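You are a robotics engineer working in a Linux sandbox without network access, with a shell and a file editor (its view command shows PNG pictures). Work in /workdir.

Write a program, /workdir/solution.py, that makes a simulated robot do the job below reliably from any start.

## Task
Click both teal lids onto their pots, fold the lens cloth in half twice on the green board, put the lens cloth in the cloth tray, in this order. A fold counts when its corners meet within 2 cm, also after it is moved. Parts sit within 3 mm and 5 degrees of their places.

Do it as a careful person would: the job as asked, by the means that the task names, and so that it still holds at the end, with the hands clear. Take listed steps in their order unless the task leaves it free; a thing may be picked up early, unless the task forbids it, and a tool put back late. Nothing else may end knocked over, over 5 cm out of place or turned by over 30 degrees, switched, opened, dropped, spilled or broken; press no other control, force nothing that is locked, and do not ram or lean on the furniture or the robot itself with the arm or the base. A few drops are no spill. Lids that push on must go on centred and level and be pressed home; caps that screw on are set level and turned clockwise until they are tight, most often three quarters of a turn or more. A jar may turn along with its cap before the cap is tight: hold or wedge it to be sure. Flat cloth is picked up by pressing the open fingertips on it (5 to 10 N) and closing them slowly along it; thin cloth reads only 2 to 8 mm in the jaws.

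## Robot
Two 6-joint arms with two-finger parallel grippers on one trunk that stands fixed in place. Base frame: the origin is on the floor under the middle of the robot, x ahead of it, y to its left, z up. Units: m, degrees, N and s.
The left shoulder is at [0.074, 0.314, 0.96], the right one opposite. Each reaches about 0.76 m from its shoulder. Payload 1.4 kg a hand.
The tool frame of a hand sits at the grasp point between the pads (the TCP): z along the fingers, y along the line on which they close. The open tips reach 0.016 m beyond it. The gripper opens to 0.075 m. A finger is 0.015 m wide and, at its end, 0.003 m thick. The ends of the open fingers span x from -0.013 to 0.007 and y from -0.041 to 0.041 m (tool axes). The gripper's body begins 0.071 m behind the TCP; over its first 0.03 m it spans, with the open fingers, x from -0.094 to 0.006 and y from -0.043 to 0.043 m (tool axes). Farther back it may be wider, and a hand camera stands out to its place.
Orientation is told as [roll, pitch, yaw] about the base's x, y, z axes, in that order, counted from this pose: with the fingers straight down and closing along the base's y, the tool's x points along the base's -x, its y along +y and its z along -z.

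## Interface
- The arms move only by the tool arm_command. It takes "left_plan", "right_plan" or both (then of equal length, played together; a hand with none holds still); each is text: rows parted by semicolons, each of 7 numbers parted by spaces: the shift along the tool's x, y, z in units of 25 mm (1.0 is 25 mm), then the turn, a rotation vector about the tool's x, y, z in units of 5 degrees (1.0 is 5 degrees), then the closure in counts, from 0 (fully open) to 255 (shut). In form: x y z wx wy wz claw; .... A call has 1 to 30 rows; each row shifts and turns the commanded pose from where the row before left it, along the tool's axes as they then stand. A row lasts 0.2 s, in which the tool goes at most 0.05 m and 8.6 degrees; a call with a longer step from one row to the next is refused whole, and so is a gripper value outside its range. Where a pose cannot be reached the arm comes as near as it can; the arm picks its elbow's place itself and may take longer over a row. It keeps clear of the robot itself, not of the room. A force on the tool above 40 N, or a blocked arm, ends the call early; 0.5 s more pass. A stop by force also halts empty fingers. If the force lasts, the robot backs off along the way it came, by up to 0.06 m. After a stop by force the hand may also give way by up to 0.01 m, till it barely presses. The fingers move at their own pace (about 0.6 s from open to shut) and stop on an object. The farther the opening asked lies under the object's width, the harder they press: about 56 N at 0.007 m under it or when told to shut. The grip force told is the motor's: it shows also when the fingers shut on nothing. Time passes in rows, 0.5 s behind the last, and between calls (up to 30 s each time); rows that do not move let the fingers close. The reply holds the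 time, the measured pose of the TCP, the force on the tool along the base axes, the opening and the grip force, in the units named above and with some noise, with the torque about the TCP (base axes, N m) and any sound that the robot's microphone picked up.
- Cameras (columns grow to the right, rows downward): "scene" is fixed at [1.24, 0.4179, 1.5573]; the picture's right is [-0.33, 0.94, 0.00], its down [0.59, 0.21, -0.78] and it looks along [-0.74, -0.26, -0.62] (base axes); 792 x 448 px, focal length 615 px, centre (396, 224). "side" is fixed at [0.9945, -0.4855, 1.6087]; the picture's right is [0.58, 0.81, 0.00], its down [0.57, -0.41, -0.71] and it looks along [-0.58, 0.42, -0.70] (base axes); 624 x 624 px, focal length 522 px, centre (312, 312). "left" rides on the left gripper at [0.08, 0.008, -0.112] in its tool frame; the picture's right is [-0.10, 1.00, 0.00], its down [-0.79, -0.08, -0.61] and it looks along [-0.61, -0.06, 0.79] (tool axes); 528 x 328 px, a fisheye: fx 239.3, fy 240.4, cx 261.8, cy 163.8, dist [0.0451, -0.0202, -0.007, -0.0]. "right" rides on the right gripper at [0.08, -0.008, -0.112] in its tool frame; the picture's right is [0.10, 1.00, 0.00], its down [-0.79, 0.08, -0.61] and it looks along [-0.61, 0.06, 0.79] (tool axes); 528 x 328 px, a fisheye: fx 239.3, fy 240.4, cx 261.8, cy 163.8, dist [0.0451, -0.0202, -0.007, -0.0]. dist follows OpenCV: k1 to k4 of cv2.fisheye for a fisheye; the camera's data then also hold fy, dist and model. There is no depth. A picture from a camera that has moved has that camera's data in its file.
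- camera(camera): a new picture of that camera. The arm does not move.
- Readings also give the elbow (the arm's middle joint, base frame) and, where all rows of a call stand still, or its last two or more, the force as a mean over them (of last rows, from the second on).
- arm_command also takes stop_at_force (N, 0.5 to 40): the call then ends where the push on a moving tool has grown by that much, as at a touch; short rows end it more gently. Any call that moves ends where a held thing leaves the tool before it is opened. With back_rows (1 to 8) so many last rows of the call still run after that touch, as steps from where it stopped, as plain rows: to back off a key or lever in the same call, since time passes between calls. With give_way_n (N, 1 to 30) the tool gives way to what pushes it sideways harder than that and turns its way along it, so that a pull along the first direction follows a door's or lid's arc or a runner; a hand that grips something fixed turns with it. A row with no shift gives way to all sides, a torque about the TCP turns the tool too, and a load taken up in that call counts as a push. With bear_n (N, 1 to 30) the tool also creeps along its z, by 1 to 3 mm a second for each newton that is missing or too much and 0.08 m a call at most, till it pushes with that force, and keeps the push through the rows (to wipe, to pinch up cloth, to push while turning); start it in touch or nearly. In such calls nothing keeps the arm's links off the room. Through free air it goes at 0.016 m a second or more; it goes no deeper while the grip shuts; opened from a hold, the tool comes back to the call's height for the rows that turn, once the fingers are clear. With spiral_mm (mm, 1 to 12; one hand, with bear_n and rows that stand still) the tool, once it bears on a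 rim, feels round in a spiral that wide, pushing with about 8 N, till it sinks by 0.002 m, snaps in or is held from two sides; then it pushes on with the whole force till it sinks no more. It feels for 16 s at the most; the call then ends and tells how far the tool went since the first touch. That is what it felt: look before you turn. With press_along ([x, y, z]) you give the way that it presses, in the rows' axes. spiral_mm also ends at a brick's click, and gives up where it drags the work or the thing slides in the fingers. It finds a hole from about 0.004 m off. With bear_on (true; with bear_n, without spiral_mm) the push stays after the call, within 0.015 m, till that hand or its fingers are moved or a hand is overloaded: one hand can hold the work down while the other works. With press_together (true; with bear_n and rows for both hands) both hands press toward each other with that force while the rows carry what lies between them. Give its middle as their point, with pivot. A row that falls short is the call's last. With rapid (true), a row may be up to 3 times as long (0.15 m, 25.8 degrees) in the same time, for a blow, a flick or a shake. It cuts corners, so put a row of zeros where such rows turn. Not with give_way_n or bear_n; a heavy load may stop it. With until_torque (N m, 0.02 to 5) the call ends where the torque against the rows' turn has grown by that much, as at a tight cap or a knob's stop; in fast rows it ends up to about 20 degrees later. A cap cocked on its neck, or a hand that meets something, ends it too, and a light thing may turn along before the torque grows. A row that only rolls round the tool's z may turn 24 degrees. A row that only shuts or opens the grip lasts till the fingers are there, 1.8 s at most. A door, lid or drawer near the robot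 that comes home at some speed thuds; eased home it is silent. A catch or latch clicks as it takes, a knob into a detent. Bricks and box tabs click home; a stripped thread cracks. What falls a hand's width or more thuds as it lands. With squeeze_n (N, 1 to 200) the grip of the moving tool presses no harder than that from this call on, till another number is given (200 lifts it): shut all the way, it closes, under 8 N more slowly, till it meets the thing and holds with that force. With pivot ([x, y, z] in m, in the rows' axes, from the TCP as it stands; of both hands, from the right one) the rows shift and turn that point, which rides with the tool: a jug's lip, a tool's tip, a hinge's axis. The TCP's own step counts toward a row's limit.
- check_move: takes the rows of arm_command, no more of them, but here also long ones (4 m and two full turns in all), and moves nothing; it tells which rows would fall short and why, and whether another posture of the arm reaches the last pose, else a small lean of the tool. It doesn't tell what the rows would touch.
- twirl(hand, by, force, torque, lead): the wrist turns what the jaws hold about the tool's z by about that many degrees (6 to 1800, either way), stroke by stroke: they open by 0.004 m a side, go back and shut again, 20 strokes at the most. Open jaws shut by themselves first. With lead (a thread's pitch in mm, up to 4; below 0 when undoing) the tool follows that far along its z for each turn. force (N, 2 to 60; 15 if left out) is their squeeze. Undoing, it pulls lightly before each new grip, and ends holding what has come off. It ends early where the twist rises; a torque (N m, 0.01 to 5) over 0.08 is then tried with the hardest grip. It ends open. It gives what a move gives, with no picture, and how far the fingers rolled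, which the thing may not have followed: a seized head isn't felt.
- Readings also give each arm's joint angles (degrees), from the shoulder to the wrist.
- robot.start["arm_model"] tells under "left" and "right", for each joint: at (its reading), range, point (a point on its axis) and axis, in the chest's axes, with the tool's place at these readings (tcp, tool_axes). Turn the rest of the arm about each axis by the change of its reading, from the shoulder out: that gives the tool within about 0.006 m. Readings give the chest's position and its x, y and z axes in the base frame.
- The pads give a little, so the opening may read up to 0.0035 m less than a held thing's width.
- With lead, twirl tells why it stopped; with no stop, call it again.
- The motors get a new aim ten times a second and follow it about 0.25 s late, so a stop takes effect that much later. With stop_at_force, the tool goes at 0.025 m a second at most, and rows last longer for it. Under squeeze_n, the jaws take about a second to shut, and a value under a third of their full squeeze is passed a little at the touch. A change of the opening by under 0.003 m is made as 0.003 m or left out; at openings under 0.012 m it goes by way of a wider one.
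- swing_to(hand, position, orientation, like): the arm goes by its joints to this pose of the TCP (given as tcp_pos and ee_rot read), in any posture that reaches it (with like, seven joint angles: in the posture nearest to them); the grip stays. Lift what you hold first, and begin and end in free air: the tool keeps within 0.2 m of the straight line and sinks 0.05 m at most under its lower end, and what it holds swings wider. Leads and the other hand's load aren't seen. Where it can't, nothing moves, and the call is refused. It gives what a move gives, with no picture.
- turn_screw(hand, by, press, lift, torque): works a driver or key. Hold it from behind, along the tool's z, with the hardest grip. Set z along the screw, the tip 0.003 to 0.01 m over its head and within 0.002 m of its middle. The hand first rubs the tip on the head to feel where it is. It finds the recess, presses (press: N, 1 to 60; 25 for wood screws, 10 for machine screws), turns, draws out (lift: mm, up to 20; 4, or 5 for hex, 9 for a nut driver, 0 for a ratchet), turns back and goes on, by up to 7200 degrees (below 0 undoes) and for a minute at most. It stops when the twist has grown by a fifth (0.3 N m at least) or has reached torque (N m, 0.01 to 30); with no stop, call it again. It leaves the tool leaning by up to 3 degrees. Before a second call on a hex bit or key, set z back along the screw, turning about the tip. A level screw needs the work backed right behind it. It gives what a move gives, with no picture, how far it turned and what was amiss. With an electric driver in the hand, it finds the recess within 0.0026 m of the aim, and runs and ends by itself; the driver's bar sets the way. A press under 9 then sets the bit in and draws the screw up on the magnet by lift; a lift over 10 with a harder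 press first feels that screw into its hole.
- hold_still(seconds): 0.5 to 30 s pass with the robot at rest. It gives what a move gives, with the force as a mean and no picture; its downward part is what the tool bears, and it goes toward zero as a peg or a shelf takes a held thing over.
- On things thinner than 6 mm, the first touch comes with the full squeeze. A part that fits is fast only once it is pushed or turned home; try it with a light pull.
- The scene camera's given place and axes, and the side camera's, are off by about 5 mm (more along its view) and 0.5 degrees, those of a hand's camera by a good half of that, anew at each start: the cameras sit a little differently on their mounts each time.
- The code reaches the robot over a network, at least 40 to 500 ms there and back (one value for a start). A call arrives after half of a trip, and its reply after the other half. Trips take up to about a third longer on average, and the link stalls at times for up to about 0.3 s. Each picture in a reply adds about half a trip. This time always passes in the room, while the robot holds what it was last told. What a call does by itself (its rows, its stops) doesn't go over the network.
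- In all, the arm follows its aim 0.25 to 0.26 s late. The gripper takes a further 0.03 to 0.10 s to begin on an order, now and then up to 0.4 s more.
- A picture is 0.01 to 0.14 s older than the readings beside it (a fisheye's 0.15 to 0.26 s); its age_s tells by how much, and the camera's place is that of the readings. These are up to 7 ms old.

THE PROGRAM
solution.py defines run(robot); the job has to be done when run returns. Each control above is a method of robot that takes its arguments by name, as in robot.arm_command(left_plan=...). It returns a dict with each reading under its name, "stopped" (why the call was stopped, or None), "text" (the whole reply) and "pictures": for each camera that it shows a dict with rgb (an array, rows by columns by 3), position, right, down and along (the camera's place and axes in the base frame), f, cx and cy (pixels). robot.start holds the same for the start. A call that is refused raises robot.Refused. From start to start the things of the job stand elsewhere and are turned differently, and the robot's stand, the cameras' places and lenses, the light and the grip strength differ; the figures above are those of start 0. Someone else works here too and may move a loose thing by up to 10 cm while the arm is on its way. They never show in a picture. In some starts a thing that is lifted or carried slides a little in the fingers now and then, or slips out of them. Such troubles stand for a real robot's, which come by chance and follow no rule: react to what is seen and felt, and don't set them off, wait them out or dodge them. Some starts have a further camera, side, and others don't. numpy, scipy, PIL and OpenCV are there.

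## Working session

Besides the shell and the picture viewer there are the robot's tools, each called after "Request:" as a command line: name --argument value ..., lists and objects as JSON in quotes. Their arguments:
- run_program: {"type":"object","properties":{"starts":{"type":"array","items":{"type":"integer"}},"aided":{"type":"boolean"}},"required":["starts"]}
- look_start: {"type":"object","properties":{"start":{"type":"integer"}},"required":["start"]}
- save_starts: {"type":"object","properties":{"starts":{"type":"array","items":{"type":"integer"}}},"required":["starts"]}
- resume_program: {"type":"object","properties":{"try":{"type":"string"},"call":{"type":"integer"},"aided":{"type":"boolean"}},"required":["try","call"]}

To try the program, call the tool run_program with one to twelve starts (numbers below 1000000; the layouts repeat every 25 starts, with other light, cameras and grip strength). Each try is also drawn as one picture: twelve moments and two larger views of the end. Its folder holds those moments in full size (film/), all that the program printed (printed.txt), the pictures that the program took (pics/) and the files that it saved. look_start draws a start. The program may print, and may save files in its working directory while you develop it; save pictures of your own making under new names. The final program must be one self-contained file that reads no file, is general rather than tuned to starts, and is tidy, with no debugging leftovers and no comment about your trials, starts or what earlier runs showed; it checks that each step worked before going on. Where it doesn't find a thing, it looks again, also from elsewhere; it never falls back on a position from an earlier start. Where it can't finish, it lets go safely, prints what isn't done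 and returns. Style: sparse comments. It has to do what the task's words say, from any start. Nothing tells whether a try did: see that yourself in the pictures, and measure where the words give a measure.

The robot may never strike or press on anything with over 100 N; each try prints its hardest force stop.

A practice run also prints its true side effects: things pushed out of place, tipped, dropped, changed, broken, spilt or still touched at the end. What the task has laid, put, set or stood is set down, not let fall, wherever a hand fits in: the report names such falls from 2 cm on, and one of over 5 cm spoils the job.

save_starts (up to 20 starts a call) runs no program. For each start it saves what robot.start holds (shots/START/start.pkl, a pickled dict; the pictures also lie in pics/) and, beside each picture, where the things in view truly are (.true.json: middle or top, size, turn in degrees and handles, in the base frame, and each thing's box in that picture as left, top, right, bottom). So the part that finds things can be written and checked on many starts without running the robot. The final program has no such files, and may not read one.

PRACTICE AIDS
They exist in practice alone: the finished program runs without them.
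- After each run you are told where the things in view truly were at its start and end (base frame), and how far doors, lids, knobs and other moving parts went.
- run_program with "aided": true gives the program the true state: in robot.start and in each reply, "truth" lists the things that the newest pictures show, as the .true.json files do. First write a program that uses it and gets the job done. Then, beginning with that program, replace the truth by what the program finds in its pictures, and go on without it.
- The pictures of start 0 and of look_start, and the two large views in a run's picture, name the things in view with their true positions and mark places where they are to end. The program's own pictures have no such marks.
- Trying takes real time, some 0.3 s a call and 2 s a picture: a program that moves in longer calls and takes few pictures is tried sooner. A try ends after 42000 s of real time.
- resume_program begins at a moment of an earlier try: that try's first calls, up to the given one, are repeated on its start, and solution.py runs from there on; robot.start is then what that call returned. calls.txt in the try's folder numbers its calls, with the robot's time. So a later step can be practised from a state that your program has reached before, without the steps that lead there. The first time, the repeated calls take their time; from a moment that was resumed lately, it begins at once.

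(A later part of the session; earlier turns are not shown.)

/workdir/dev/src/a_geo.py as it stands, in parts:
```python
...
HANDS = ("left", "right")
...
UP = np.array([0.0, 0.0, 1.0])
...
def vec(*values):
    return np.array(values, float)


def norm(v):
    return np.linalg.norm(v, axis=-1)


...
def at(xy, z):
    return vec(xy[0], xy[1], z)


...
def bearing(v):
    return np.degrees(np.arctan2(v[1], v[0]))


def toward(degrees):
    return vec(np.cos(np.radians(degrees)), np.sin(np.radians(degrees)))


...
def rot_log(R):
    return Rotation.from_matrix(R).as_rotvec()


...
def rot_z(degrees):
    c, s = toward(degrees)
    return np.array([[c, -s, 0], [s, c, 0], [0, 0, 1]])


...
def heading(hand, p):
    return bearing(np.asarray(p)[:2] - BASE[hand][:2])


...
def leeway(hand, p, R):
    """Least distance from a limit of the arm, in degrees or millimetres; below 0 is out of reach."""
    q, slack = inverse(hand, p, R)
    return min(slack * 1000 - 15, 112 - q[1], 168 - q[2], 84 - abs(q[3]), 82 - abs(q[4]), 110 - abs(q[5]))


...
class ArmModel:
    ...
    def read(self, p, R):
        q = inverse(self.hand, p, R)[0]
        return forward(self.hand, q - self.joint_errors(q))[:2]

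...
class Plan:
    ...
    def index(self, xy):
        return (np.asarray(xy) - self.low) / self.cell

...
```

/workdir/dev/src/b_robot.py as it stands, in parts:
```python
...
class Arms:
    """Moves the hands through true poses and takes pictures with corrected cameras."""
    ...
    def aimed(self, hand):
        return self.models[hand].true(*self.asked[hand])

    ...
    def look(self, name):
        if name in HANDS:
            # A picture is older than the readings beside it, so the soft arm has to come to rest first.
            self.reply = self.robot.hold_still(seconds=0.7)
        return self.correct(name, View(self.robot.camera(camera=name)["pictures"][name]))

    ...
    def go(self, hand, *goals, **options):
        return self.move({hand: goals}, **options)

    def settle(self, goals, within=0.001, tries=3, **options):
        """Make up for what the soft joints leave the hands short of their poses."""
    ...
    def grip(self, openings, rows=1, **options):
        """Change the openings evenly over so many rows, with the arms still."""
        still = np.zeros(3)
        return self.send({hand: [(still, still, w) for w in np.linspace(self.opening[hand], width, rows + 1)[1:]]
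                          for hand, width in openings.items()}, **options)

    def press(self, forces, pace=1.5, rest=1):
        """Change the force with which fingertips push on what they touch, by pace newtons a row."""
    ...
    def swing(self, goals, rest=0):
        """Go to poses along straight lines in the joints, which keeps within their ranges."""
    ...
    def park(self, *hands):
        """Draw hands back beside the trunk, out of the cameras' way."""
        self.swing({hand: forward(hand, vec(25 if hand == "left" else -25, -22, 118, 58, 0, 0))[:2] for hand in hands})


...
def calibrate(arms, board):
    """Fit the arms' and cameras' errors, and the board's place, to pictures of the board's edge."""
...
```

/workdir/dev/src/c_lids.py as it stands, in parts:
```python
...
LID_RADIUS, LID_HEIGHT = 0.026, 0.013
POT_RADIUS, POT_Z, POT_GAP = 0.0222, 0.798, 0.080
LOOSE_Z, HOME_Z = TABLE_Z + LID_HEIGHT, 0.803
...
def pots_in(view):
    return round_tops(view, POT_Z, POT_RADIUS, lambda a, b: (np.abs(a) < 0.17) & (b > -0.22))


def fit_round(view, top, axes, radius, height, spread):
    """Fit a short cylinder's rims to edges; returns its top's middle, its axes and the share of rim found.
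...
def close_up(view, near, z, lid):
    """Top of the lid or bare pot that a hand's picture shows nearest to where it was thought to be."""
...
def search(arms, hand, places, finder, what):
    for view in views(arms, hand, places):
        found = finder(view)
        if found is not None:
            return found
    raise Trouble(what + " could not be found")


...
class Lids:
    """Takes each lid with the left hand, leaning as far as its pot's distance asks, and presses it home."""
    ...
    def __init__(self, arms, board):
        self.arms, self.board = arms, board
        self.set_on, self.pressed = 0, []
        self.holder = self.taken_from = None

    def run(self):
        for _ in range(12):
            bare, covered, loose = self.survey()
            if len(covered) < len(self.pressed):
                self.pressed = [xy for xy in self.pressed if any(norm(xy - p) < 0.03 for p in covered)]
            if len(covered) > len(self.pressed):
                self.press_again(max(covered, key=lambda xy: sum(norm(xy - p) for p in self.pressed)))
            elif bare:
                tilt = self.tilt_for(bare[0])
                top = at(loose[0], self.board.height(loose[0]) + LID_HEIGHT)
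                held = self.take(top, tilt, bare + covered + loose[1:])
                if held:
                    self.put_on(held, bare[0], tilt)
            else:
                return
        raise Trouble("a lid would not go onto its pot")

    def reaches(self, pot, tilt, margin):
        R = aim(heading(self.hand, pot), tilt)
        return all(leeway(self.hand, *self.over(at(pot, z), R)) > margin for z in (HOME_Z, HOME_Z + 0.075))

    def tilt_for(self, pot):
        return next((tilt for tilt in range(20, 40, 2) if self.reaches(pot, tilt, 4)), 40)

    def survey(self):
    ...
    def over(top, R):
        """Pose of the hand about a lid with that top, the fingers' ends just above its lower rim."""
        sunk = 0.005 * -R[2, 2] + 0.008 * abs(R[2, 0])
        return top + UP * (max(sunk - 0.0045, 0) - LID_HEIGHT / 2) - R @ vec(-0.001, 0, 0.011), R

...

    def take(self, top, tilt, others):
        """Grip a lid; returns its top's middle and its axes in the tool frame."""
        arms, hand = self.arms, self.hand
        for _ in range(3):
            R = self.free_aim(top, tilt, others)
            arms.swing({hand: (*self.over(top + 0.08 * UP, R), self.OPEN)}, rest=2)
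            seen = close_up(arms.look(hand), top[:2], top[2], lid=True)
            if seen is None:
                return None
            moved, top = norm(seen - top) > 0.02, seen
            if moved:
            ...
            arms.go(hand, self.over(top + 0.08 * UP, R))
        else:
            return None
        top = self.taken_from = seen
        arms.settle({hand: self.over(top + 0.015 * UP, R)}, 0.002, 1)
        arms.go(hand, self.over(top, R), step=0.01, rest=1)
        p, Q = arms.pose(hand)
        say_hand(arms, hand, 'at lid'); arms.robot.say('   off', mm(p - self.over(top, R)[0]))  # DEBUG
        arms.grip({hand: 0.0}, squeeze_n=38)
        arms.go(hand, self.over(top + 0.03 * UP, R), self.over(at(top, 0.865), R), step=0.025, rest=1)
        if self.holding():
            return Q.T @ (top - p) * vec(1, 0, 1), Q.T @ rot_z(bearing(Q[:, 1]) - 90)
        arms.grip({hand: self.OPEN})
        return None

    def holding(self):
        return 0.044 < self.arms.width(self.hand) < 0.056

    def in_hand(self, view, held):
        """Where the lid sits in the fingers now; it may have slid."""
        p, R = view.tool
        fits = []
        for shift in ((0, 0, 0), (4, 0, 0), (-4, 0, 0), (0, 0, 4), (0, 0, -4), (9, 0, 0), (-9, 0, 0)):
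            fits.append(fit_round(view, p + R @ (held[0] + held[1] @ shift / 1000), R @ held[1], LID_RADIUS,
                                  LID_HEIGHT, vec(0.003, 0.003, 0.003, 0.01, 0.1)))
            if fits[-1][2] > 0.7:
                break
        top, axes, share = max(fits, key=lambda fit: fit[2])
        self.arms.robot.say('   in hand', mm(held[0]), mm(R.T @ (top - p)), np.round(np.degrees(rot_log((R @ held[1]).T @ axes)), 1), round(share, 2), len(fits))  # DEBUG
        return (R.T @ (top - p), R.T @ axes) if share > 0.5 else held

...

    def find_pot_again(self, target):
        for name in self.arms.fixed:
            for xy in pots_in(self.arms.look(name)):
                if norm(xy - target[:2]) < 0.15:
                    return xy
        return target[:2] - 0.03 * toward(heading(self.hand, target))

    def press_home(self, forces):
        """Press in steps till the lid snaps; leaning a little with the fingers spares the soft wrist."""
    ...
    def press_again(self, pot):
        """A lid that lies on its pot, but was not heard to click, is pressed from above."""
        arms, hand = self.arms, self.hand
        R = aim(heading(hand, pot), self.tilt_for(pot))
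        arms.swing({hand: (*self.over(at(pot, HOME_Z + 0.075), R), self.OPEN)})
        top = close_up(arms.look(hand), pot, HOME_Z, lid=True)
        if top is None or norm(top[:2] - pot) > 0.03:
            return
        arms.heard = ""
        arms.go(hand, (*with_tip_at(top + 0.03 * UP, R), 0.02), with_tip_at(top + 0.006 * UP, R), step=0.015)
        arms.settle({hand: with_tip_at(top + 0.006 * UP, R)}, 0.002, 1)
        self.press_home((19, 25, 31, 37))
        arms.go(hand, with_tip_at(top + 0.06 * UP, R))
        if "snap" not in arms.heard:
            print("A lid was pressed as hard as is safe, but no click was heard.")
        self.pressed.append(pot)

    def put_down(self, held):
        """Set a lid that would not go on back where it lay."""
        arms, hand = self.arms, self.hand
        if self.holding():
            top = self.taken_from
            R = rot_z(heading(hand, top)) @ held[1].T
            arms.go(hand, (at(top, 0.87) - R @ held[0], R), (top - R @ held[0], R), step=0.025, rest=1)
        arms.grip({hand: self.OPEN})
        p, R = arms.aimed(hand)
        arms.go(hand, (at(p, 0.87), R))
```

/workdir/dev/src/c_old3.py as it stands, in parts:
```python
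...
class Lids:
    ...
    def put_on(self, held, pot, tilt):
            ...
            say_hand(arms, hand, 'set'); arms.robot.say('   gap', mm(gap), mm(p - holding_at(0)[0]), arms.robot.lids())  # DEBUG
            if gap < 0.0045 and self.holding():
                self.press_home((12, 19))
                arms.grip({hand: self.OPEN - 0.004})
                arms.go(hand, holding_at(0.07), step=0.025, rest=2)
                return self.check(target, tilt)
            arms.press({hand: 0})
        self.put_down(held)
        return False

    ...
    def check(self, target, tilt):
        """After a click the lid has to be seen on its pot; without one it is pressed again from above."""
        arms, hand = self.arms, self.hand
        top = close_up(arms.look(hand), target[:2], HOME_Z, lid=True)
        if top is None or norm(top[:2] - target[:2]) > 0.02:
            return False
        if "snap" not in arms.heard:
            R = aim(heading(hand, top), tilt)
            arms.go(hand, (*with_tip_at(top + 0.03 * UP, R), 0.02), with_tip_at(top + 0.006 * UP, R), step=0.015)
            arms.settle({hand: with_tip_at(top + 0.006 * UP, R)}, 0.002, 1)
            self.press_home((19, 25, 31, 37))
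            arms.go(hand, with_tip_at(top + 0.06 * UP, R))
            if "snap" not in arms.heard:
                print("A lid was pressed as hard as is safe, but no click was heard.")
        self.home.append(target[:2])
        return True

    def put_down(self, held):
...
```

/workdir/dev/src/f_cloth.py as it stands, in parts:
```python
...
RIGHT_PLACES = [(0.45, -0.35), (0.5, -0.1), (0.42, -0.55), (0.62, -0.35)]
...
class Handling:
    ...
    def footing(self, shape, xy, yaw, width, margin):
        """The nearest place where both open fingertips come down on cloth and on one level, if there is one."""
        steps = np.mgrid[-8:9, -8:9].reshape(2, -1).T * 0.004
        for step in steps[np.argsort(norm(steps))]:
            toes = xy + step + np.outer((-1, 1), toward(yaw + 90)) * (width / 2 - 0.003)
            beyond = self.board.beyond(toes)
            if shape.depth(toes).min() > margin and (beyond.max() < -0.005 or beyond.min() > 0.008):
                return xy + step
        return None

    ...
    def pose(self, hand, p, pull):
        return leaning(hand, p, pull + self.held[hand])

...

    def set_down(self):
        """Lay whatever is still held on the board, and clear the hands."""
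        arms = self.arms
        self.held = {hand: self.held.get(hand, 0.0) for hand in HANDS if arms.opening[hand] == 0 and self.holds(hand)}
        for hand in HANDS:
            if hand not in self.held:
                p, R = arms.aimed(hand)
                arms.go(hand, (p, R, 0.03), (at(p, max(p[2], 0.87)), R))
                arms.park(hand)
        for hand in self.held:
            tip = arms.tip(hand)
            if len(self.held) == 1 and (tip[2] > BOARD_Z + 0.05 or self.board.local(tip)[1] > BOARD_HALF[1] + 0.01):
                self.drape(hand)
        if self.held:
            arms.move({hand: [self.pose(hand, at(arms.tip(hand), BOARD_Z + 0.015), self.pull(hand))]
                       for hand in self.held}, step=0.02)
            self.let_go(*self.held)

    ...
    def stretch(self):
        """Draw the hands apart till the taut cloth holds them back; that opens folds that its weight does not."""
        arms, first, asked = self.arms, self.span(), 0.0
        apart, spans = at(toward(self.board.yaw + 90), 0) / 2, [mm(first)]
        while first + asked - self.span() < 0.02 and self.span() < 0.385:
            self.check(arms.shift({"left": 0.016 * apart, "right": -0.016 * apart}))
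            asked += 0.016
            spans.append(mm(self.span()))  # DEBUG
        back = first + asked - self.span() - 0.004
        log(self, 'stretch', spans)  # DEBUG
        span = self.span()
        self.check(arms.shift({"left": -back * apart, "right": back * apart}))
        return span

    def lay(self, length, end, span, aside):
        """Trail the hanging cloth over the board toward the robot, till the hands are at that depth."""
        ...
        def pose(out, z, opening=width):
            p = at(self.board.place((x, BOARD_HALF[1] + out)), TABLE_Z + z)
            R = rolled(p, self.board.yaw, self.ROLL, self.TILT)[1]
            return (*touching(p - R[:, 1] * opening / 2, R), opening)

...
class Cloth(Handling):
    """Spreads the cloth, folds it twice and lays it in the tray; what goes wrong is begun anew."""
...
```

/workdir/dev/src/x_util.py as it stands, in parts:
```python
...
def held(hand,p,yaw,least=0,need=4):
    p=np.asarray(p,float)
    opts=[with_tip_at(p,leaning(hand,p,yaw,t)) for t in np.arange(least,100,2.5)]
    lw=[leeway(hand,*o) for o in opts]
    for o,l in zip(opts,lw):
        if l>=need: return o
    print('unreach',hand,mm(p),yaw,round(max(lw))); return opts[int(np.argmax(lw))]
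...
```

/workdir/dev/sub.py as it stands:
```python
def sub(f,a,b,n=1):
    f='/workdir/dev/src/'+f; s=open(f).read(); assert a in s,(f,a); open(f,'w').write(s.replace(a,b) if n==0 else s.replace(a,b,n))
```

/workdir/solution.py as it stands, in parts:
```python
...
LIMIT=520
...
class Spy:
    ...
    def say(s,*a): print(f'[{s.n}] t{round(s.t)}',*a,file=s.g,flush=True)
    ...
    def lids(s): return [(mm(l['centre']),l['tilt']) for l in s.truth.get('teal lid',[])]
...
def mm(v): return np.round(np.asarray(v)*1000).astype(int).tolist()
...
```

```bash
cd /workdir/dev; grep -n "def quarter" -A32 src/f_old2.py; grep -n "def quarter" -A28 src/f_old6.py; cat build.sh; cat n.sh; cat sub.py; C=210 ./n.sh ' (quarter|tray) ' 149 | head -40
```

```text
213:    def quarter(self, box):
214-        """Hang the doubled cloth from the middles of its long edges and lay it down toward the left."""
215-        out, way = toward(box.yaw), toward(box.yaw + 90)
216-        # The pinched edge stands stiff, so that the crease forms ahead of the fingers.
217-        self.pinch({"left": (box.place((0.008 - box.half[0], -0.031)), box.yaw - 45, 38),
218-                    "right": (box.place((box.half[0] - 0.012, -0.027)), box.yaw + 88, 38)},
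219-                   {"left": box.yaw, "right": box.yaw + 180}, 0.052, 12, keep_tilt=True)
220-        middle, line, span = self.line()
221-        self.held = {hand: (twist + box.yaw - line - 180, tilt) for hand, (twist, tilt) in self.held.items()}
222-        end = np.clip(0.02 - self.board.centre[1], -0.02, 0.12) - self.board.local(middle)[1]
223-
224-        def along(path):
225-            return self.taut([(at(middle[:2] + y * way, BOARD_Z + z), line) for y, z in path], span + 0.01)
226-
227-        self.carry(along([(0, 0.1), (-0.02, 0.21), (end - 0.24, 0.2)]), rest=3)
228-        self.carry(along([(end - 0.24 * (1 - t), 0.2 - 0.188 * t) for t in (0.25, 0.5, 0.75, 1)]), rest=1)
229-        self.let_go(*HANDS)
230-        note(self, 'quarter')  # DEBUG
370:    def quarter(self):
371-        """Raise a ridge of both layers across the doubled cloth, hang it from that, and lay it down."""
372-        arms = self.arms
373-        box = Box(self.see().rim, self.board.yaw)
374-        note(self, 'half', boxinfo(self, box))  # DEBUG
375-        hand = "left" if least_tilt("left", box.place((0.02, 0)), box.yaw, 10) <= 20 else "right"
376-        arms.swing({hand: (*leaning(hand, at(box.place((-0.07, 0)), BOARD_Z + 0.09), box.yaw, 10), 0.045)})
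377-        box = Box(self.see_again(hand).rim, self.board.yaw)
378-        log(self, hand, boxinfo(self, box))  # DEBUG
379-        if np.abs(2 * box.half - (SIDE / 2, SIDE)).max() > 0.018 or box.ragged > 0.012:
380-            raise Slip("the first fold is uneven")
381-        self.raise_ridge(hand, box, at(self.pinch_crease(hand, box), BOARD_Z))
382-        self.held[hand] = 0.0
383-        if arms.width(hand) < 0.0023:
384-            raise Slip("only one layer was caught")
385-        x = max(-0.05, 0.4 - self.board.centre[0])
386-        y = next((y for y in np.arange(0.04, 0.15, 0.02)
387-                  if least_tilt("left", self.board.place((x - 0.02, y - 0.012)), self.board.yaw) <= 17.5), 0.15)
388-        self.drape(hand, box.yaw, self.spot(x, y, 0.012), self.board.yaw, 0.21)
389-
390-    def raise_ridge(self, hand, box, crease):
391-        arms, R = self.arms, aim(box.yaw, 10)
392-        arms.go(hand, touching(crease + 0.085 * UP, R), step=0.015, rest=1)
393-        arms.go(hand, touching(crease + 0.008 * UP, R), step=0.015)
394-        arms.grip({hand: 0.014}, 2)
395-        arms.go(hand, touching(crease + 0.07 * UP, R), step=0.02, rest=1)
396-        note(self, 'primed')  # DEBUG
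397-        ridge = crease + 0.098 * at(toward(box.yaw), 0)
398-        R = aim(box.yaw, min(least_tilt(hand, ridge, box.yaw, 10), 30))
#!/bin/bash
cd /workdir/dev/src; cat "$@" > /workdir/solution.py; python3 -m py_compile /workdir/solution.py && echo built
#!/bin/bash
# n.sh [regex]: compact notes of the newest run(s)
r=$(ls -d /workdir/runs/*_start* | sed 's/.*runs.//; s/_.*//' | sort -n | tail -1); for d in /workdir/runs/${2:-$r}_start*; do grep -E "${1:-.}" $d/notes.txt | sed -e 's/, /,/g' -e 's/runs\[[^]]*\]//g' -e 's/ wx\[[^]]*\] wy\[[^]]*\]//' -e 's/ t[0-9]* */ /' | cut -c1-${C:-170}; done
def sub(f,a,b,n=1):
    f='/workdir/dev/src/'+f; s=open(f).read(); assert a in s,(f,a); open(f,'w').write(s.replace(a,b) if n==0 else s.replace(a,b,n))
[260] quarter box[159,162] at[-93,115] yaw1 rag2 jut 15 GAP 21 rel[[-2,-6],[-8,-1],[3,3],[7,4]] open 0.27 top 18
[621] quarter box[156,159] at[-91,113] yaw1 rag4 jut 13 GAP 42 rel[[7,11],[-26,-13],[8,0],[11,2]] open 0.25 top 47
[664] tray box[150,168] at[-57,532] yaw5 rag9 in tray [4,22] out -5 GAP 42 rel[[9,9],[-25,-15],[4,2],[12,4]] open 0.25 top 33
[278] quarter box[162,159] at[-64,115] yaw2 rag2 jut 15 GAP 12 rel[[3,1],[4,4],[-6,-2],[-1,-3]] open 0.26 top 24
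[760] quarter box[164,151] at[-57,113] yaw5 rag3 jut 9 GAP 123 rel[[-25,86],[6,-27],[8,-29],[10,-31]] open 0.25 top 31
[805] tray box[151,155] at[-11,571] yaw3 rag3 in tray [4,13] out -22 GAP 123 rel[[-22,86],[0,-26],[10,-30],[12,-30]] open 0.24 top 20
[297] quarter box[160,160] at[-64,111] yaw3 rag2 jut 11 GAP 9 rel[[0,4],[-1,3],[0,-2],[1,-5]] open 0.26 top 23
[275] quarter box[161,159] at[-85,115] yaw1 rag2 jut 15 GAP 25 rel[[-9,-10],[-5,11],[4,-5],[9,4]] open 0.26 top 27
[323] tray box[151,171] at[-40,533] yaw-3 rag5 in tray [-2,17] out -3 GAP 36 rel[[-6,3],[1,21],[1,-14],[4,-11]] open 0.28 top 18
[531] quarter box[164,155] at[-81,114] yaw3 rag3 jut 11 GAP 129 rel[[8,-34],[5,-37],[16,-17],[-29,88]] open 0.26 top 33
[575] tray box[165,168] at[-41,540] yaw2 rag12 in tray [-3,23] out -2 GAP 137 rel[[1,-44],[0,-45],[22,-3],[-23,91]] open 0.28 top 22
[804] quarter box[170,161] at[-76,103] yaw6 rag5 jut 3 GAP 25 rel[[-4,3],[10,-5],[7,-1],[-13,4]] open 0.27 top 18
[849] tray box[159,159] at[-33,530] yaw1 rag4 in tray [5,13] out -13 GAP 22 rel[[-5,-2],[9,-1],[7,4],[-12,-1]] open 0.27 top 9
[238] quarter box[154,149] at[-106,105] yaw2 rag7 jut 0 GAP 11 rel[[0,-5],[2,1],[-3,1],[0,3]] open 0.25 top 34
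[284] quarter box[156,160] at[-92,115] yaw3 rag3 jut 15 GAP 17 rel[[-3,8],[4,6],[-1,-6],[0,-9]] open 0.25 top 24
[282] quarter box[159,160] at[-91,116] yaw1 rag1 jut 16 GAP 21 rel[[3,-2],[-2,7],[-1,-2],[1,-3]] open 0.25 top 25
[329] tray box[153,157] at[-49,584] yaw-4 rag3 in tray [-3,18] out -16 GAP 20 rel[[2,-2],[-2,8],[-1,-2],[2,-3]] open 0.26 top 17
[656] quarter box[162,160] at[-87,110] yaw3 rag2 jut 10 GAP 12 rel[[-3,-4],[2,7],[3,-1],[-2,-2]] open 0.26 top 15
[704] tray box[156,158] at[-46,581] yaw-3 rag3 in tray [0,15] out -16 GAP 13 rel[[-3,-4],[1,7],[2,0],[0,-4]] open 0.27 top 6
```

```bash
cd /workdir/dev; cp src/c_lids.py src/c_old4.py; cp src/f_cloth.py src/f_old11.py; cat > /tmp/e.py <<'EOF'
from sub import sub
f='c_lids.py'
sub(f,'''        return all(leeway(self.hand, *self.over(at(pot, z), R)) > margin for z in (HOME_Z, HOME_Z + 0.075))

    def tilt_for(self, pot):
        return next((tilt for tilt in range(20, 40, 2) if self.reaches(pot, tilt, 4)), 40)
''','''        return all(leeway(self.hand, *self.over(at(pot, HOME_Z) + self.raised(pot, rise, tilt), R)) > margin
                   for rise in (0, 0.016, 0.075))

    def raised(self, pot, rise, tilt):
        """The way up from a pot; where the arm is stretched, it leads back as well."""
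        return at(-0.3 * max(rise - 0.016, 0) * (tilt >= 40) * toward(heading(self.hand, pot)), rise)

    def tilt_for(self, pot):
        return next((tilt for tilt in range(20, 46, 2) if self.reaches(pot, tilt, 4 if tilt < 40 else -6)), 46)
''')
sub(f,'''                held = self.take(top, tilt, bare + covered + loose[1:])
                if held:
                    self.put_on(held, bare[0], tilt)
''','''                if self.take(top, tilt, bare + covered + loose[1:]):
                    self.put_on(bare[0], tilt)
''')
sub(f,'''        self.holder = self.taken_from = None
''','''        self.holder = self.taken_from = None
        self.held = None  # The middle of the lid's top, and its axes, in the tool frame.
''')
sub(f,'''        """Grip a lid; returns its top's middle and its axes in the tool frame."""
''','')
s=open('src/c_lids.py').read()
a=s.index('    def take(self, top'); b=s.index('    def find_pot_again')
t=s[a:b]
t=t.replace('return None','return False')
t=t.replace('''        arms.grip({hand: 0.0}, squeeze_n=38)
''','''        self.held = Q.T @ (top - p) * vec(1, 0, 1), Q.T @ rot_z(bearing(Q[:, 1]) - 90)
        arms.grip({hand: 0.0}, squeeze_n=38)
''')
t=t.replace('''            return Q.T @ (top - p) * vec(1, 0, 1), Q.T @ rot_z(bearing(Q[:, 1]) - 90)
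''','''            return True
''')
t=t[:t.index('    def in_hand')]+'''    def in_hand(self, view):
        """Where the lid sits in the fingers now; it may have slid."""
        (p, R), (middle, own) = view.tool, self.held
        fits = []
        for shift in ((0, 0, 0), (4, 0, 0), (-4, 0, 0), (0, 0, 4), (0, 0, -4), (9, 0, 0), (-9, 0, 0)):
            fits.append(fit_round(view, p + R @ (middle + own @ shift / 1000), R @ own, LID_RADIUS,
                                  LID_HEIGHT, vec(0.003, 0.003, 0.003, 0.01, 0.1)))
            if fits[-1][2] > 0.7:
                break
        top, axes, share = max(fits, key=lambda fit: fit[2])
        self.arms.robot.say('   in hand', mm(middle), mm(R.T @ (top - p)), np.round(np.degrees(rot_log((R @ own).T @ axes)), 1), round(share, 2), len(fits))  # DEBUG
        return (R.T @ (top - p), R.T @ axes) if share > 0.5 else self.held

    def holding_at(self, top):
        R = rot_z(heading(self.hand, top)) @ self.held[1].T
        return top - R @ self.held[0], R

    def put_on(self, pot, tilt):
        arms, hand = self.arms, self.hand
        for _ in range(5):
            arms.go(hand, self.holding_at(at(pot, HOME_Z) + self.raised(pot, 0.075, tilt)), step=0.03, rest=2)
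            if not self.holding():
                break
            view = arms.look(hand)
            self.held, seen = self.in_hand(view), close_up(view, pot, POT_Z, lid=False)
            if seen is None:
                pot = self.find_pot_again(pot)
                continue
            moved, pot = norm(seen[:2] - pot) > 0.015, seen[:2]
            if not self.reaches(pot, tilt, -13):
                break
            if not moved and self.seat(pot) and self.holding():
                self.press_home((12, 19))
                arms.grip({hand: self.OPEN - 0.004})
                arms.go(hand, self.holding_at(at(pot, HOME_Z) + self.raised(pot, 0.07, tilt)), step=0.025)
                self.set_on += 1
                self.pressed += [pot] * ("snap" in arms.heard)
                return
            arms.press({hand: 0})
        self.set_down()

    def seat(self, pot):
        """Lower the lid till it sinks over the pot's rim; in doubt, a touch off the middle tells the rim's height."""
        arms, hand = self.arms, self.hand

        def height(offset):
            top = at(pot, HOME_Z) + rot_z(heading(hand, pot)) @ at(offset, 0)
            arms.press({hand: 0})
            arms.go(hand, self.holding_at(top + 0.016 * UP), step=0.025, rest=1)
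            arms.settle({hand: self.holding_at(top + 0.014 * UP)}, 0.0007)
            arms.go(hand, self.holding_at(top), step=0.005)
            arms.press({hand: -4 * UP})
            p, R = arms.pose(hand)
            arms.robot.say('   gap', offset, round(((p + R @ self.held[0])[2] - HOME_Z) * 1000, 1), mm(p - self.holding_at(top)[0]), arms.robot.lids())  # DEBUG
            return (p + R @ self.held[0])[2] - HOME_Z

        arms.heard = ""
        if height((0, 0)) < 0.003:
            return True
        rim = height((0, 0.009))
        return any(height(offset) < rim - 0.003 for offset in ((0, 0), (-0.003, 0), (0.003, 0), (0, -0.003), (0, 0.003)))

'''
s=s[:a]+t+s[b:]
s=s.replace('''    def find_pot_again(self, target):
        for name in self.arms.fixed:
            for xy in pots_in(self.arms.look(name)):
                if norm(xy - target[:2]) < 0.15:
                    return xy
        return target[:2] - 0.03 * toward(heading(self.hand, target))
''','''    def find_pot_again(self, pot):
        for name in self.arms.fixed:
            for xy in pots_in(self.arms.look(name)):
                if norm(xy - pot) < 0.15:
                    return xy
        return pot - 0.03 * toward(heading(self.hand, pot))
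''')
s=s[:s.index('    def put_down')]+'''    def set_down(self):
        """Set a lid that would not go on back where it lay."""
        arms, hand = self.arms, self.hand
        if self.held and self.holding():
            p, R = arms.aimed(hand)
            arms.go(hand, (at(p, max(p[2], 0.84)), R), self.holding_at(at(self.taken_from, 0.87)),
                    self.holding_at(self.taken_from), step=0.025, rest=1)
        arms.grip({hand: self.OPEN})
        p, R = arms.aimed(hand)
        arms.go(hand, (at(p, max(p[2], 0.87)), R))
'''
s=s.replace("        arms.swing({hand: (*self.over(at(pot, HOME_Z + 0.075), R), self.OPEN)})","        arms.swing({hand: (*self.over(at(pot, HOME_Z) + self.raised(pot, 0.075, self.tilt_for(pot)), R), self.OPEN)})")
open('src/c_lids.py','w').write(s)
open('src/h_run.py','w').write('''

# ---------------------------------------------------------------- the job

def prepare(arms):
    """Find the board, and learn from its edge where the hands and the cameras truly are."""
    arms.park(*HANDS)
    board = search(arms, "right", RIGHT_PLACES[1::-1], rough_board, "the green board")
    for _ in range(3):
        board, agreed = calibrate(arms, board)
        if agreed:
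            break
    return board


def run(robot):
    arms, work = Arms(robot), None
    to_do = ["clicking both lids onto their pots", "folding the cloth twice and laying it in its tray"]
    try:
        board = prepare(arms)
        work = Lids(arms, board)
        work.run()
        print(f"Done: {to_do.pop(0)}.")
        work = Cloth(arms, board, work.pressed)
        work.run()
        print(f"Done: {to_do.pop(0)}.")
    except (Trouble, robot.Refused) as trouble:
        print(f"Stopped because {trouble}. Not done: {'; '.join(to_do)}.")
        with suppress(Trouble, robot.Refused):
            if work:
                work.set_down()
    with suppress(robot.Refused):
        arms.park(*HANDS)
''')
sub('f_cloth.py',"        apart, spans = at(toward(self.board.yaw + 90), 0) / 2, [mm(first)]\n","        apart = at(toward(self.board.yaw + 90), 0) / 2\n        spans = [mm(first)]  # DEBUG\n")
EOF
python3 /tmp/e.py; cat > fin <<'EOF'
#!/bin/bash
# the final file, without the development lines
cd /workdir/dev/src; cat a_geo.py b_robot.py c_lids.py d_see.py f_cloth.py h_run.py | grep -v '# DEBUG$' > /workdir/solution.py; python3 -m py_compile /workdir/solution.py && echo built final; python3 -m pyflakes /workdir/solution.py 2>/dev/null; grep -nE "\b(mm|note|log|say|again|LIMIT)\(" /workdir/solution.py | grep -v np.log
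EOF
chmod +x fin; ./x 'ld=Lids(arms,board); ld.run(); arms.robot.say("lids",arms.robot.lids())'
```

```text
builtTraceback (most recent call last):
  File "/tmp/e.py", line 1, in <module>
    from sub import sub
ModuleNotFoundError: No module named 'sub'
```

Request:
run_program --starts '[11,21]' --aided true

```text
start 11: the program crashed; ended at 376 s after 217 calls; force stops 0; side effects: none; picture: runs/150_start11/film.png
truly, at the start (base frame, m): lens pad holder middle [0.573, 0.148, 0.774], turned 27.0 degrees; teal lid middle [0.443, 0.152, 0.756], turned -73.0 degrees; teal lid middle [0.45, 0.078, 0.756], turned -90.0 degrees; lens cloth middle [0.47, -0.491, 0.769], its own corners [[0.58, -0.481, 0.757], [0.509, -0.554, 0.751], [0.493, -0.543, 0.776], [0.395, -0.391, 0.751]], 27% lying open; green board top [0.504, -0.162, 0.762], turned -93.0 degrees; cloth tray top [0.48, 0.358, 0.754], turned -96.0 degrees; cloth tray middle [0.48, 0.358, 0.76], turned -96.0 degrees; green board middle [0.504, -0.162, 0.756], turned -93.0 degrees; memory chip middle [0.654, 0.494, 0.757], turned -90.0 degrees; microchip middle [0.654, 0.546, 0.757], turned -90.0 degrees
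truly, at the end (base frame, m): lens pad holder middle [0.658, 0.131, 0.774], turned 27.0 degrees; teal lid middle [0.437, 0.156, 0.756], turned 15.0 degrees; teal lid middle [0.444, 0.083, 0.756], turned -77.0 degrees; lens cloth middle [0.47, -0.491, 0.769], its own corners [[0.58, -0.481, 0.757], [0.509, -0.554, 0.751], [0.493, -0.543, 0.776], [0.395, -0.391, 0.751]], 27% lying open; green board top [0.504, -0.162, 0.762], turned -93.0 degrees; cloth tray top [0.48, 0.358, 0.754], turned -96.0 degrees; cloth tray middle [0.48, 0.358, 0.76], turned -96.0 degrees; green board middle [0.504, -0.162, 0.756], turned -93.0 degrees; memory chip middle [0.654, 0.494, 0.757], turned -90.0 degrees; antistatic bag middle [0.38, -0.76, 0.761], turned -100.0 degrees; chip tray middle [0.67, 0.52, 0.753], turned -90.0 degrees; relay middle [0.649, -0.496, 0.765], turned -82.0 degrees
Traceback (most recent call last):
  File "solution.py", line 1710, in run
    arms,board=begin(robot); cl=Cloth(arms,board); ld=Lids(arms,board); ld.run(); arms.robot.say("lids",arms.robot.lids())
                                                                        ~~~~~~^^
  File "solution.py", line 800, in run
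    raise Trouble("a lid would not go onto its pot")
<run_path>.Trouble: a lid would not go onto its pot

start 21: the program ran to its end; ended at 183 s after 140 calls; force stops 0; side effects: none; picture: runs/150_start21/film.png
truly, at the start (base frame, m): lens pad holder middle [0.592, 0.104, 0.774], turned -84.0 degrees; teal lid middle [0.48, 0.151, 0.756], turned -83.0 degrees; teal lid middle [0.494, 0.071, 0.756], turned -98.0 degrees; lens cloth middle [0.509, -0.508, 0.771], its own corners [[0.616, -0.493, 0.759], [0.571, -0.564, 0.751], [0.506, -0.561, 0.781], [0.426, -0.425, 0.751]], 29% lying open; green board top [0.546, -0.179, 0.762], turned -93.0 degrees; cloth tray top [0.546, 0.337, 0.754], turned -92.0 degrees; cloth tray middle [0.546, 0.337, 0.76], turned -92.0 degrees; green board middle [0.546, -0.179, 0.756], turned -93.0 degrees
truly, at the end (base frame, m): lens pad holder middle [0.595, 0.104, 0.774], turned -85.0 degrees; teal lid middle [0.591, 0.144, 0.797], turned -81.0 degrees; teal lid middle [0.598, 0.064, 0.797], turned -95.0 degrees; lens cloth middle [0.509, -0.508, 0.771], its own corners [[0.616, -0.493, 0.759], [0.571, -0.564, 0.751], [0.506, -0.561, 0.781], [0.426, -0.425, 0.751]], 29% lying open; green board top [0.546, -0.179, 0.762], turned -93.0 degrees; cloth tray top [0.546, 0.337, 0.754], turned -92.0 degrees; cloth tray middle [0.546, 0.337, 0.76], turned -92.0 degrees; green board middle [0.546, -0.179, 0.756], turned -93.0 degrees
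```

```bash
cd /workdir/dev; C=150 ./n.sh 'gap|lids|press|at lid|CRASH|STOP'
```

```text
[11] at lid left tip [452,150,758] F [-0.1,-0.8,0.5] w 0.068 
[29] at lid left tip [457,147,759] F [0.3,0.0,0.7] w 0.0676 
[47] at lid left tip [457,71,759] F [-1.4,1.0,3.0] w 0.0674 
[65] at lid left tip [461,73,759] F [0.1,-0.3,2.3] w 0.068 
[83] at lid left tip [459,74,759] F [-0.6,0.4,0.7] w 0.068 
[101] at lid left tip [455,73,759] F [-2.5,0.7,4.7] w 0.0678 
[119] at lid left tip [457,147,760] F [0.0,0.0,1.2] w 0.0678 
[137] at lid left tip [453,148,758] F [-0.5,0.8,1.3] w 0.0676 
[155] at lid left tip [451,148,759] F [0.5,0.1,-0.2] w 0.068 
[173] at lid left tip [448,149,758] F [-0.9,0.3,1.8] w 0.0684 
[191] at lid left tip [449,150,759] F [0.1,0.1,-0.2] w 0.0678 
[209] at lid left tip [449,149,758] F [-0.2,0.9,3.1] w 0.0678 
[11] at lid left tip [499,55,760] F [-2.6,1.0,0.2] w 0.068 
[22] gap 4 [0,0,4] [([480,151,756],0),([597,65,798],1)]
[23] press 12  left tip [603,48,800] F [-2.5,0.69,13.12] w 0.0508 
[24] press 19 snap left tip [602,49,798] F [-5.02,1.38,19.95] w 0.0508 
[37] at lid left tip [487,135,760] F [-0.7,-0.2,0.7] w 0.0678 
[48] gap 5 [1,-1,5] [([589,144,798],0),([597,65,797],0)]
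[58] gap 11 [5,-1,11] [([600,141,803],6),([596,65,797],0)]
[68] gap 11 [5,-2,11] [([599,143,805],0),([596,65,797],0)]
[78] gap 10 [5,-2,10] [([595,142,805],0),([596,65,797],0)]
[88] gap 11 [5,-2,11] [([597,140,805],0),([596,65,797],0)]
[102] at lid left tip [486,135,761] F [0.4,-1.1,-1.0] w 0.068 
[113] gap 5 [0,0,5] [([585,145,798],1),([595,66,797],0)]
[123] gap 10 [0,0,10] [([589,144,802],6),([595,66,797],0)]
[133] gap 4 [0,0,4] [([591,144,798],1),([598,64,797],0)]
[134] press 12  left tip [599,125,799] F [-5.53,1.93,14.77] w 0.051 
[135] press 19 snap left tip [598,127,797] F [-7.54,2.36,21.4] w 0.051 
[140] lids [([591,144,797],0),([598,64,797],0)]
```

```bash
cd /workdir/dev; PYTHONPATH=/workdir/dev python3 /tmp/e.py && ./x 'ld=Lids(arms,board); guarded(ld.run); arms.look("scene"); arms.robot.say("lids",arms.robot.lids())'
```

```text
built
```

Request:
run_program --starts '[11,21]' --aided true

```text
start 11: the program ran to its end; ended at 158 s after 103 calls; force stops 0; side effects: none; picture: runs/151_start11/film.png
truly, at the start (base frame, m): lens pad holder middle [0.573, 0.148, 0.774], turned 27.0 degrees; teal lid middle [0.443, 0.152, 0.756], turned -73.0 degrees; teal lid middle [0.45, 0.078, 0.756], turned -90.0 degrees; lens cloth middle [0.47, -0.491, 0.769], its own corners [[0.58, -0.481, 0.757], [0.509, -0.554, 0.751], [0.493, -0.543, 0.776], [0.395, -0.391, 0.751]], 27% lying open; green board top [0.504, -0.162, 0.762], turned -93.0 degrees; cloth tray top [0.48, 0.358, 0.754], turned -96.0 degrees; cloth tray middle [0.48, 0.358, 0.76], turned -96.0 degrees; green board middle [0.504, -0.162, 0.756], turned -93.0 degrees; memory chip middle [0.654, 0.494, 0.757], turned -90.0 degrees; microchip middle [0.654, 0.546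, 0.757], turned -90.0 degrees
truly, at the end (base frame, m): lens pad holder middle [0.571, 0.149, 0.774], turned 27.0 degrees; teal lid middle [0.607, 0.167, 0.797], turned -66.0 degrees; teal lid middle [0.536, 0.131, 0.797], turned -82.0 degrees; lens cloth middle [0.47, -0.491, 0.769], its own corners [[0.58, -0.481, 0.757], [0.509, -0.554, 0.751], [0.493, -0.543, 0.776], [0.395, -0.391, 0.751]], 27% lying open; green board top [0.504, -0.162, 0.762], turned -93.0 degrees; cloth tray top [0.48, 0.358, 0.754], turned -96.0 degrees; cloth tray middle [0.48, 0.358, 0.76], turned -96.0 degrees; green board middle [0.504, -0.162, 0.756], turned -93.0 degrees; antistatic bag middle [0.38, -0.76, 0.761], turned -100.0 degrees; relay middle [0.649, -0.496, 0.765], turned -82.0 degrees

start 21: the program ran to its end; ended at 138 s after 103 calls; force stops 0; side effects: none; picture: runs/151_start21/film.png
truly, at the start (base frame, m): lens pad holder middle [0.592, 0.104, 0.774], turned -84.0 degrees; teal lid middle [0.48, 0.151, 0.756], turned -83.0 degrees; teal lid middle [0.494, 0.071, 0.756], turned -98.0 degrees; lens cloth middle [0.509, -0.508, 0.771], its own corners [[0.616, -0.493, 0.759], [0.571, -0.564, 0.751], [0.506, -0.561, 0.781], [0.426, -0.425, 0.751]], 29% lying open; green board top [0.546, -0.179, 0.762], turned -93.0 degrees; cloth tray top [0.546, 0.337, 0.754], turned -92.0 degrees; cloth tray middle [0.546, 0.337, 0.76], turned -92.0 degrees; green board middle [0.546, -0.179, 0.756], turned -93.0 degrees
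truly, at the end (base frame, m): lens pad holder middle [0.59, 0.108, 0.774], turned -86.0 degrees; teal lid middle [0.587, 0.148, 0.797], turned -80.0 degrees; teal lid middle [0.593, 0.069, 0.797], turned -95.0 degrees; lens cloth middle [0.509, -0.508, 0.771], its own corners [[0.616, -0.493, 0.759], [0.571, -0.564, 0.751], [0.506, -0.561, 0.781], [0.426, -0.425, 0.751]], 29% lying open; green board top [0.546, -0.179, 0.762], turned -93.0 degrees; cloth tray top [0.546, 0.337, 0.754], turned -92.0 degrees; cloth tray middle [0.546, 0.337, 0.76], turned -92.0 degrees; green board middle [0.546, -0.179, 0.756], turned -93.0 degrees
```

```bash
cd /workdir/dev; C=150 ./n.sh 'gap|lids|press|in hand|CRASH|STOP'
```

```text
[16] in hand [-2,0,9] [-5,0,11] [-0.1 -1.5 -0. ] 0.89 1
[23] gap (0,0) 5.6 [1,-1,5] [([607,170,804],0),([450,78,756],0)]
[30] gap (0,0.009) 5.9 [2,1,6] [([609,179,804],0),([450,78,756],0)]
[37] gap (0,0) 5.9 [1,-1,6] [([607,171,804],0),([450,78,756],0)]
[44] gap (-0.003,0) 5.5 [1,-1,5] [([604,171,804],1),([450,78,756],0)]
[51] gap (0.003,0) 5.8 [1,-1,6] [([610,170,804],0),([450,78,756],0)]
[58] gap (0,-0.003) -0.6 [2,-1,-1] [([607,167,798],1),([450,78,756],0)]
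[59] press 12  left tip [612,164,796] F [-1.93,0.73,10.81] w 0.0507 
[60] press 19 snap left tip [611,165,793] F [-2.46,0.43,17.85] w 0.0507 
[78] in hand [-1,0,9] [-2,0,9] [ 0.1 -0.9  0. ] 0.79 1
[84] gap (0,0) 0.7 [1,-1,1] [([607,167,797],0),([535,131,798],1)]
[85] press 12  left tip [542,129,796] F [-1.95,-0.11,11.85] w 0.0509 
[86] press 19  left tip [541,129,795] F [-2.43,0.05,18.54] w 0.0509 
[97] press 19  left tip [539,130,807] F [-2.27,1.32,18.06] w 0.0199 
[98] press 25 snap left tip [538,131,805] F [-3.15,0.81,23.75] w 0.0199 
[103] lids [([607,167,797],0),([536,131,797],0)]
[16] in hand [-3,0,9] [-3,-1,9] [-0. -1.  0.] 0.75 1
[23] gap (0,0) 4.7 [-1,1,5] [([480,151,756],0),([597,65,798],0)]
[30] gap (0,0.009) 11.1 [2,0,11] [([480,151,756],0),([605,74,805],0)]
[37] gap (0,0) 8.3 [1,-1,8] [([480,151,756],0),([600,65,801],7)]
[44] gap (-0.003,0) 7.5 [-1,0,7] [([480,151,756],0),([595,66,801],9)]
[45] press 12  left tip [603,46,803] F [-4.43,2.32,11.76] w 0.0506 
[46] press 19  left tip [601,47,802] F [-5.97,3.29,19.14] w 0.0506 
[57] press 19 snap left tip [594,48,811] F [-2.76,1.89,19.18] w 0.0198 
[74] in hand [-1,0,8] [-3,-1,9] [-0.2 -1.1  0. ] 0.91 1
[81] gap (0,0) 5.4 [0,-1,5] [([587,147,798],1),([593,67,797],0)]
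[88] gap (0,0.009) 12.0 [2,2,12] [([594,160,805],0),([593,69,797],0)]
[95] gap (0,0) 5.0 [-1,-1,5] [([588,148,798],0),([593,69,797],0)]
[96] press 12  left tip [596,129,801] F [-5.52,2.22,13.37] w 0.0508 
[97] press 19 snap left tip [595,129,799] F [-4.72,1.64,20.29] w 0.0508 
[103] lids [([587,148,797],0),([593,69,797],0)]
```

```bash
cd /workdir/dev; python3 -c "
from sub import sub
sub('c_lids.py','rim - 0.003 for','rim - 0.0045 for')"; sed -n 17,24p ../runs/150_start11/calls.txt | cut -c1-100; ./x 'ld=Lids(arms,board); guarded(ld.run); arms.look("scene"); arms.robot.say("lids",arms.robot.lids())'
```

```text
17 27.6 s arm_command
18 28.8 s arm_command
19 30.3 s arm_command
20 33.0 s arm_command
21 33.4 s camera
22 36.7 s arm_command
23 38.3 s hold_still
24 38.6 s camera
built
```

Request:
resume_program --try "150_start11" --call 21 --aided true

```text
start 11: the program ran to its end; ended at 213 s after 117 calls; force stops 0; side effects: none; picture: runs/152_start11/film.png
truly, at the start (base frame, m): lens pad holder middle [0.573, 0.148, 0.774], turned 27.0 degrees; teal lid middle [0.443, 0.152, 0.756], turned -73.0 degrees; teal lid middle [0.45, 0.078, 0.756], turned -90.0 degrees; lens cloth middle [0.47, -0.491, 0.769], its own corners [[0.58, -0.481, 0.757], [0.509, -0.554, 0.751], [0.493, -0.543, 0.776], [0.395, -0.391, 0.751]], 27% lying open; green board top [0.504, -0.162, 0.762], turned -93.0 degrees; cloth tray top [0.48, 0.358, 0.754], turned -96.0 degrees; cloth tray middle [0.48, 0.358, 0.76], turned -96.0 degrees; green board middle [0.504, -0.162, 0.756], turned -93.0 degrees; memory chip middle [0.654, 0.494, 0.757], turned -90.0 degrees; microchip middle [0.654, 0.546, 0.757], turned -90.0 degrees
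truly, at the end (base frame, m): lens pad holder middle [0.655, 0.132, 0.774], turned 27.0 degrees; teal lid middle [0.691, 0.15, 0.797], turned -67.0 degrees; teal lid middle [0.619, 0.114, 0.797], turned -79.0 degrees; lens cloth middle [0.47, -0.491, 0.769], its own corners [[0.58, -0.481, 0.757], [0.509, -0.554, 0.751], [0.493, -0.543, 0.776], [0.395, -0.391, 0.751]], 27% lying open; green board top [0.504, -0.162, 0.762], turned -93.0 degrees; cloth tray top [0.48, 0.358, 0.754], turned -96.0 degrees; cloth tray middle [0.48, 0.358, 0.76], turned -96.0 degrees; green board middle [0.504, -0.162, 0.756], turned -93.0 degrees; antistatic bag middle [0.38, -0.76, 0.761], turned -100.0 degrees; relay middle [0.649, -0.496, 0.765], turned -82.0 degrees
```

```bash
cd /workdir/dev; C=150 ./n.sh 'gap|lids|press|in hand|CRASH|STOP|at lid'
```

```text
[10] at lid left tip [457,149,759] F [0.1,0.6,0.8] w 0.0676 
[15] in hand [-1,0,10] [-2,0,10] [ 0.3 -1.1  0. ] 0.75 1
[22] gap (0,0) 5.8 [1,-1,6] [([691,152,805],0),([450,78,756],0)]
[29] gap (0,0.009) 5.9 [2,1,6] [([693,162,804],1),([450,78,756],0)]
[36] gap (0,0) 5.6 [1,0,6] [([691,153,804],0),([450,78,756],0)]
[42] gap (-0.003,0) 5.8 [1,0,6] [([688,153,804],1),([450,78,756],0)]
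[47] gap (0.003,0) 5.4 [2,-1,5] [([695,151,804],1),([450,78,756],0)]
[54] gap (0,-0.003) 5.8 [1,-2,6] [([691,150,804],1),([450,78,756],0)]
[61] gap (0,0.003) 5.8 [2,0,6] [([692,155,804],1),([450,78,756],0)]
[65] in hand [-2,0,10] [-1,0,9] [ 0.5 -0.6  0. ] 0.75 1
[72] gap (0,0) 0.4 [1,-2,0] [([692,150,798],1),([450,78,756],0)]
[73] press 12  left tip [700,145,796] F [0.7,-0.14,10.56] w 0.0505 
[74] press 19 snap left tip [698,147,792] F [-1.48,-0.29,16.62] w 0.0505 
[87] at lid left tip [460,72,760] F [0.2,0.6,0.8] w 0.0676 
[92] in hand [0,0,10] [-3,-1,9] [-0.3 -2.1 -0. ] 0.77 1
[99] gap (0,0) 0.3 [1,-2,0] [([691,150,797],0),([619,114,798],1)]
[100] press 12  left tip [626,111,796] F [-0.9,-0.57,11.45] w 0.0509 
[101] press 19  left tip [625,111,794] F [-2.38,0.02,16.96] w 0.0509 
[112] press 19 snap left tip [620,114,805] F [-3.91,1.21,18.8] w 0.0199 
[117] lids [([691,150,797],0),([619,114,797],0)]
```

```bash
cd /workdir/dev; ls fin 2>/dev/null; ./fin; wc -l /workdir/solution.py
```

```text
fin
built final
1640 /workdir/solution.py
```

Request:
run_program --starts '[108,112]'

```text
start 108: the program ran to its end; ended at 558 s after 340 calls; force stops 0; side effects: optics cloth on the floor; picture: runs/153_start108/film.png
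truly, at the start (base frame, m): lens pad holder middle [0.548, 0.194, 0.774], turned -89.0 degrees; teal lid middle [0.439, 0.269, 0.756], turned -108.0 degrees; teal lid middle [0.451, 0.156, 0.756], turned -110.0 degrees; lens cloth middle [0.478, -0.4, 0.774], its own corners [[0.576, -0.399, 0.757], [0.509, -0.465, 0.751], [0.507, -0.44, 0.76], [0.416, -0.283, 0.751]], 27% lying open; green board top [0.514, -0.088, 0.762], turned -92.0 degrees; cloth tray top [0.478, 0.444, 0.754], turned -87.0 degrees; cloth tray middle [0.478, 0.444, 0.76], turned -87.0 degrees; green board middle [0.514, -0.088, 0.756], turned -92.0 degrees
truly, at the end (base frame, m): lens pad holder middle [0.547, 0.194, 0.774], turned -90.0 degrees; teal lid middle [0.547, 0.154, 0.797], turned -121.0 degrees; teal lid middle [0.547, 0.234, 0.797], turned -98.0 degrees; lens cloth middle [0.296, 0.354, 0.01], its own corners [[0.223, 0.311, 0.003], [0.26, 0.302, 0.001], [0.191, 0.341, 0.001], [0.202, 0.319, 0.001]], 23% lying open; green board top [0.514, -0.089, 0.762], turned -92.0 degrees; cloth tray top [0.478, 0.444, 0.754], turned -87.0 degrees; cloth tray middle [0.478, 0.444, 0.76], turned -87.0 degrees; antistatic bag middle [0.38, -0.66, 0.761], turned -100.0 degrees; antistatic bag middle [0.55, -0.635, 0.77], turned -78.0 degrees; relay middle [0.649, -0.396, 0.765], turned -82.0 degrees; terminal block middle [0.657, -0.438, 0.76], turned -82.0 degrees
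Done: clicking both lids onto their pots.
Beginning the cloth anew: the cloth is not wholly in the tray.
Stopped because the cloth could not be found. Not done: folding the cloth twice and laying it in its tray.

start 112: the program ran to its end; ended at 1558 s after 978 calls; force stops 0; side effects: none; picture: runs/153_start112/film.png
truly, at the start (base frame, m): lens pad holder middle [0.552, 0.231, 0.774], turned -78.0 degrees; teal lid middle [0.455, 0.271, 0.756], turned -86.0 degrees; teal lid middle [0.425, 0.176, 0.756], turned -93.0 degrees; lens cloth middle [0.48, -0.369, 0.771], its own corners [[0.58, -0.324, 0.772], [0.554, -0.421, 0.751], [0.51, -0.39, 0.765], [0.357, -0.313, 0.753]], 27% lying open; green board top [0.511, -0.067, 0.762], turned -97.0 degrees; cloth tray top [0.45, 0.444, 0.754], turned -92.0 degrees; green board middle [0.511, -0.067, 0.756], turned -97.0 degrees; cloth tray middle [0.45, 0.444, 0.76], turned -92.0 degrees
truly, at the end (base frame, m): lens pad holder middle [0.552, 0.234, 0.774], turned -78.0 degrees; teal lid middle [0.544, 0.274, 0.797], turned -84.0 degrees; teal lid middle [0.56, 0.195, 0.797], turned -69.0 degrees; lens cloth middle [0.46, 0.46, 0.758], its own corners [[0.53, 0.384, 0.758], [0.525, 0.386, 0.766], [0.523, 0.378, 0.76], [0.533, 0.384, 0.76]], 26% lying open; green board top [0.511, -0.068, 0.762], turned -96.0 degrees; cloth tray top [0.45, 0.444, 0.754], turned -92.0 degrees; cloth tray middle [0.45, 0.444, 0.76], turned -92.0 degrees; antistatic bag middle [0.38, -0.66, 0.761], turned -100.0 degrees; antistatic bag middle [0.55, -0.635, 0.77], turned -78.0 degrees; relay middle [0.649, -0.396, 0.765], turned -82.0 degrees
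Done: clicking both lids onto their pots.
Beginning the cloth anew: no further corner is in reach.
Beginning the cloth anew: no further corner is in reach.
Beginning the cloth anew: out of reach in row 20 (row 20: the arm would meet the other arm; short by 0.029 m and 7.0 degrees).
Beginning the cloth anew: no further corner is in reach.
Beginning the cloth anew: the first fold is uneven.
Done: folding the cloth twice and laying it in its tray.
```

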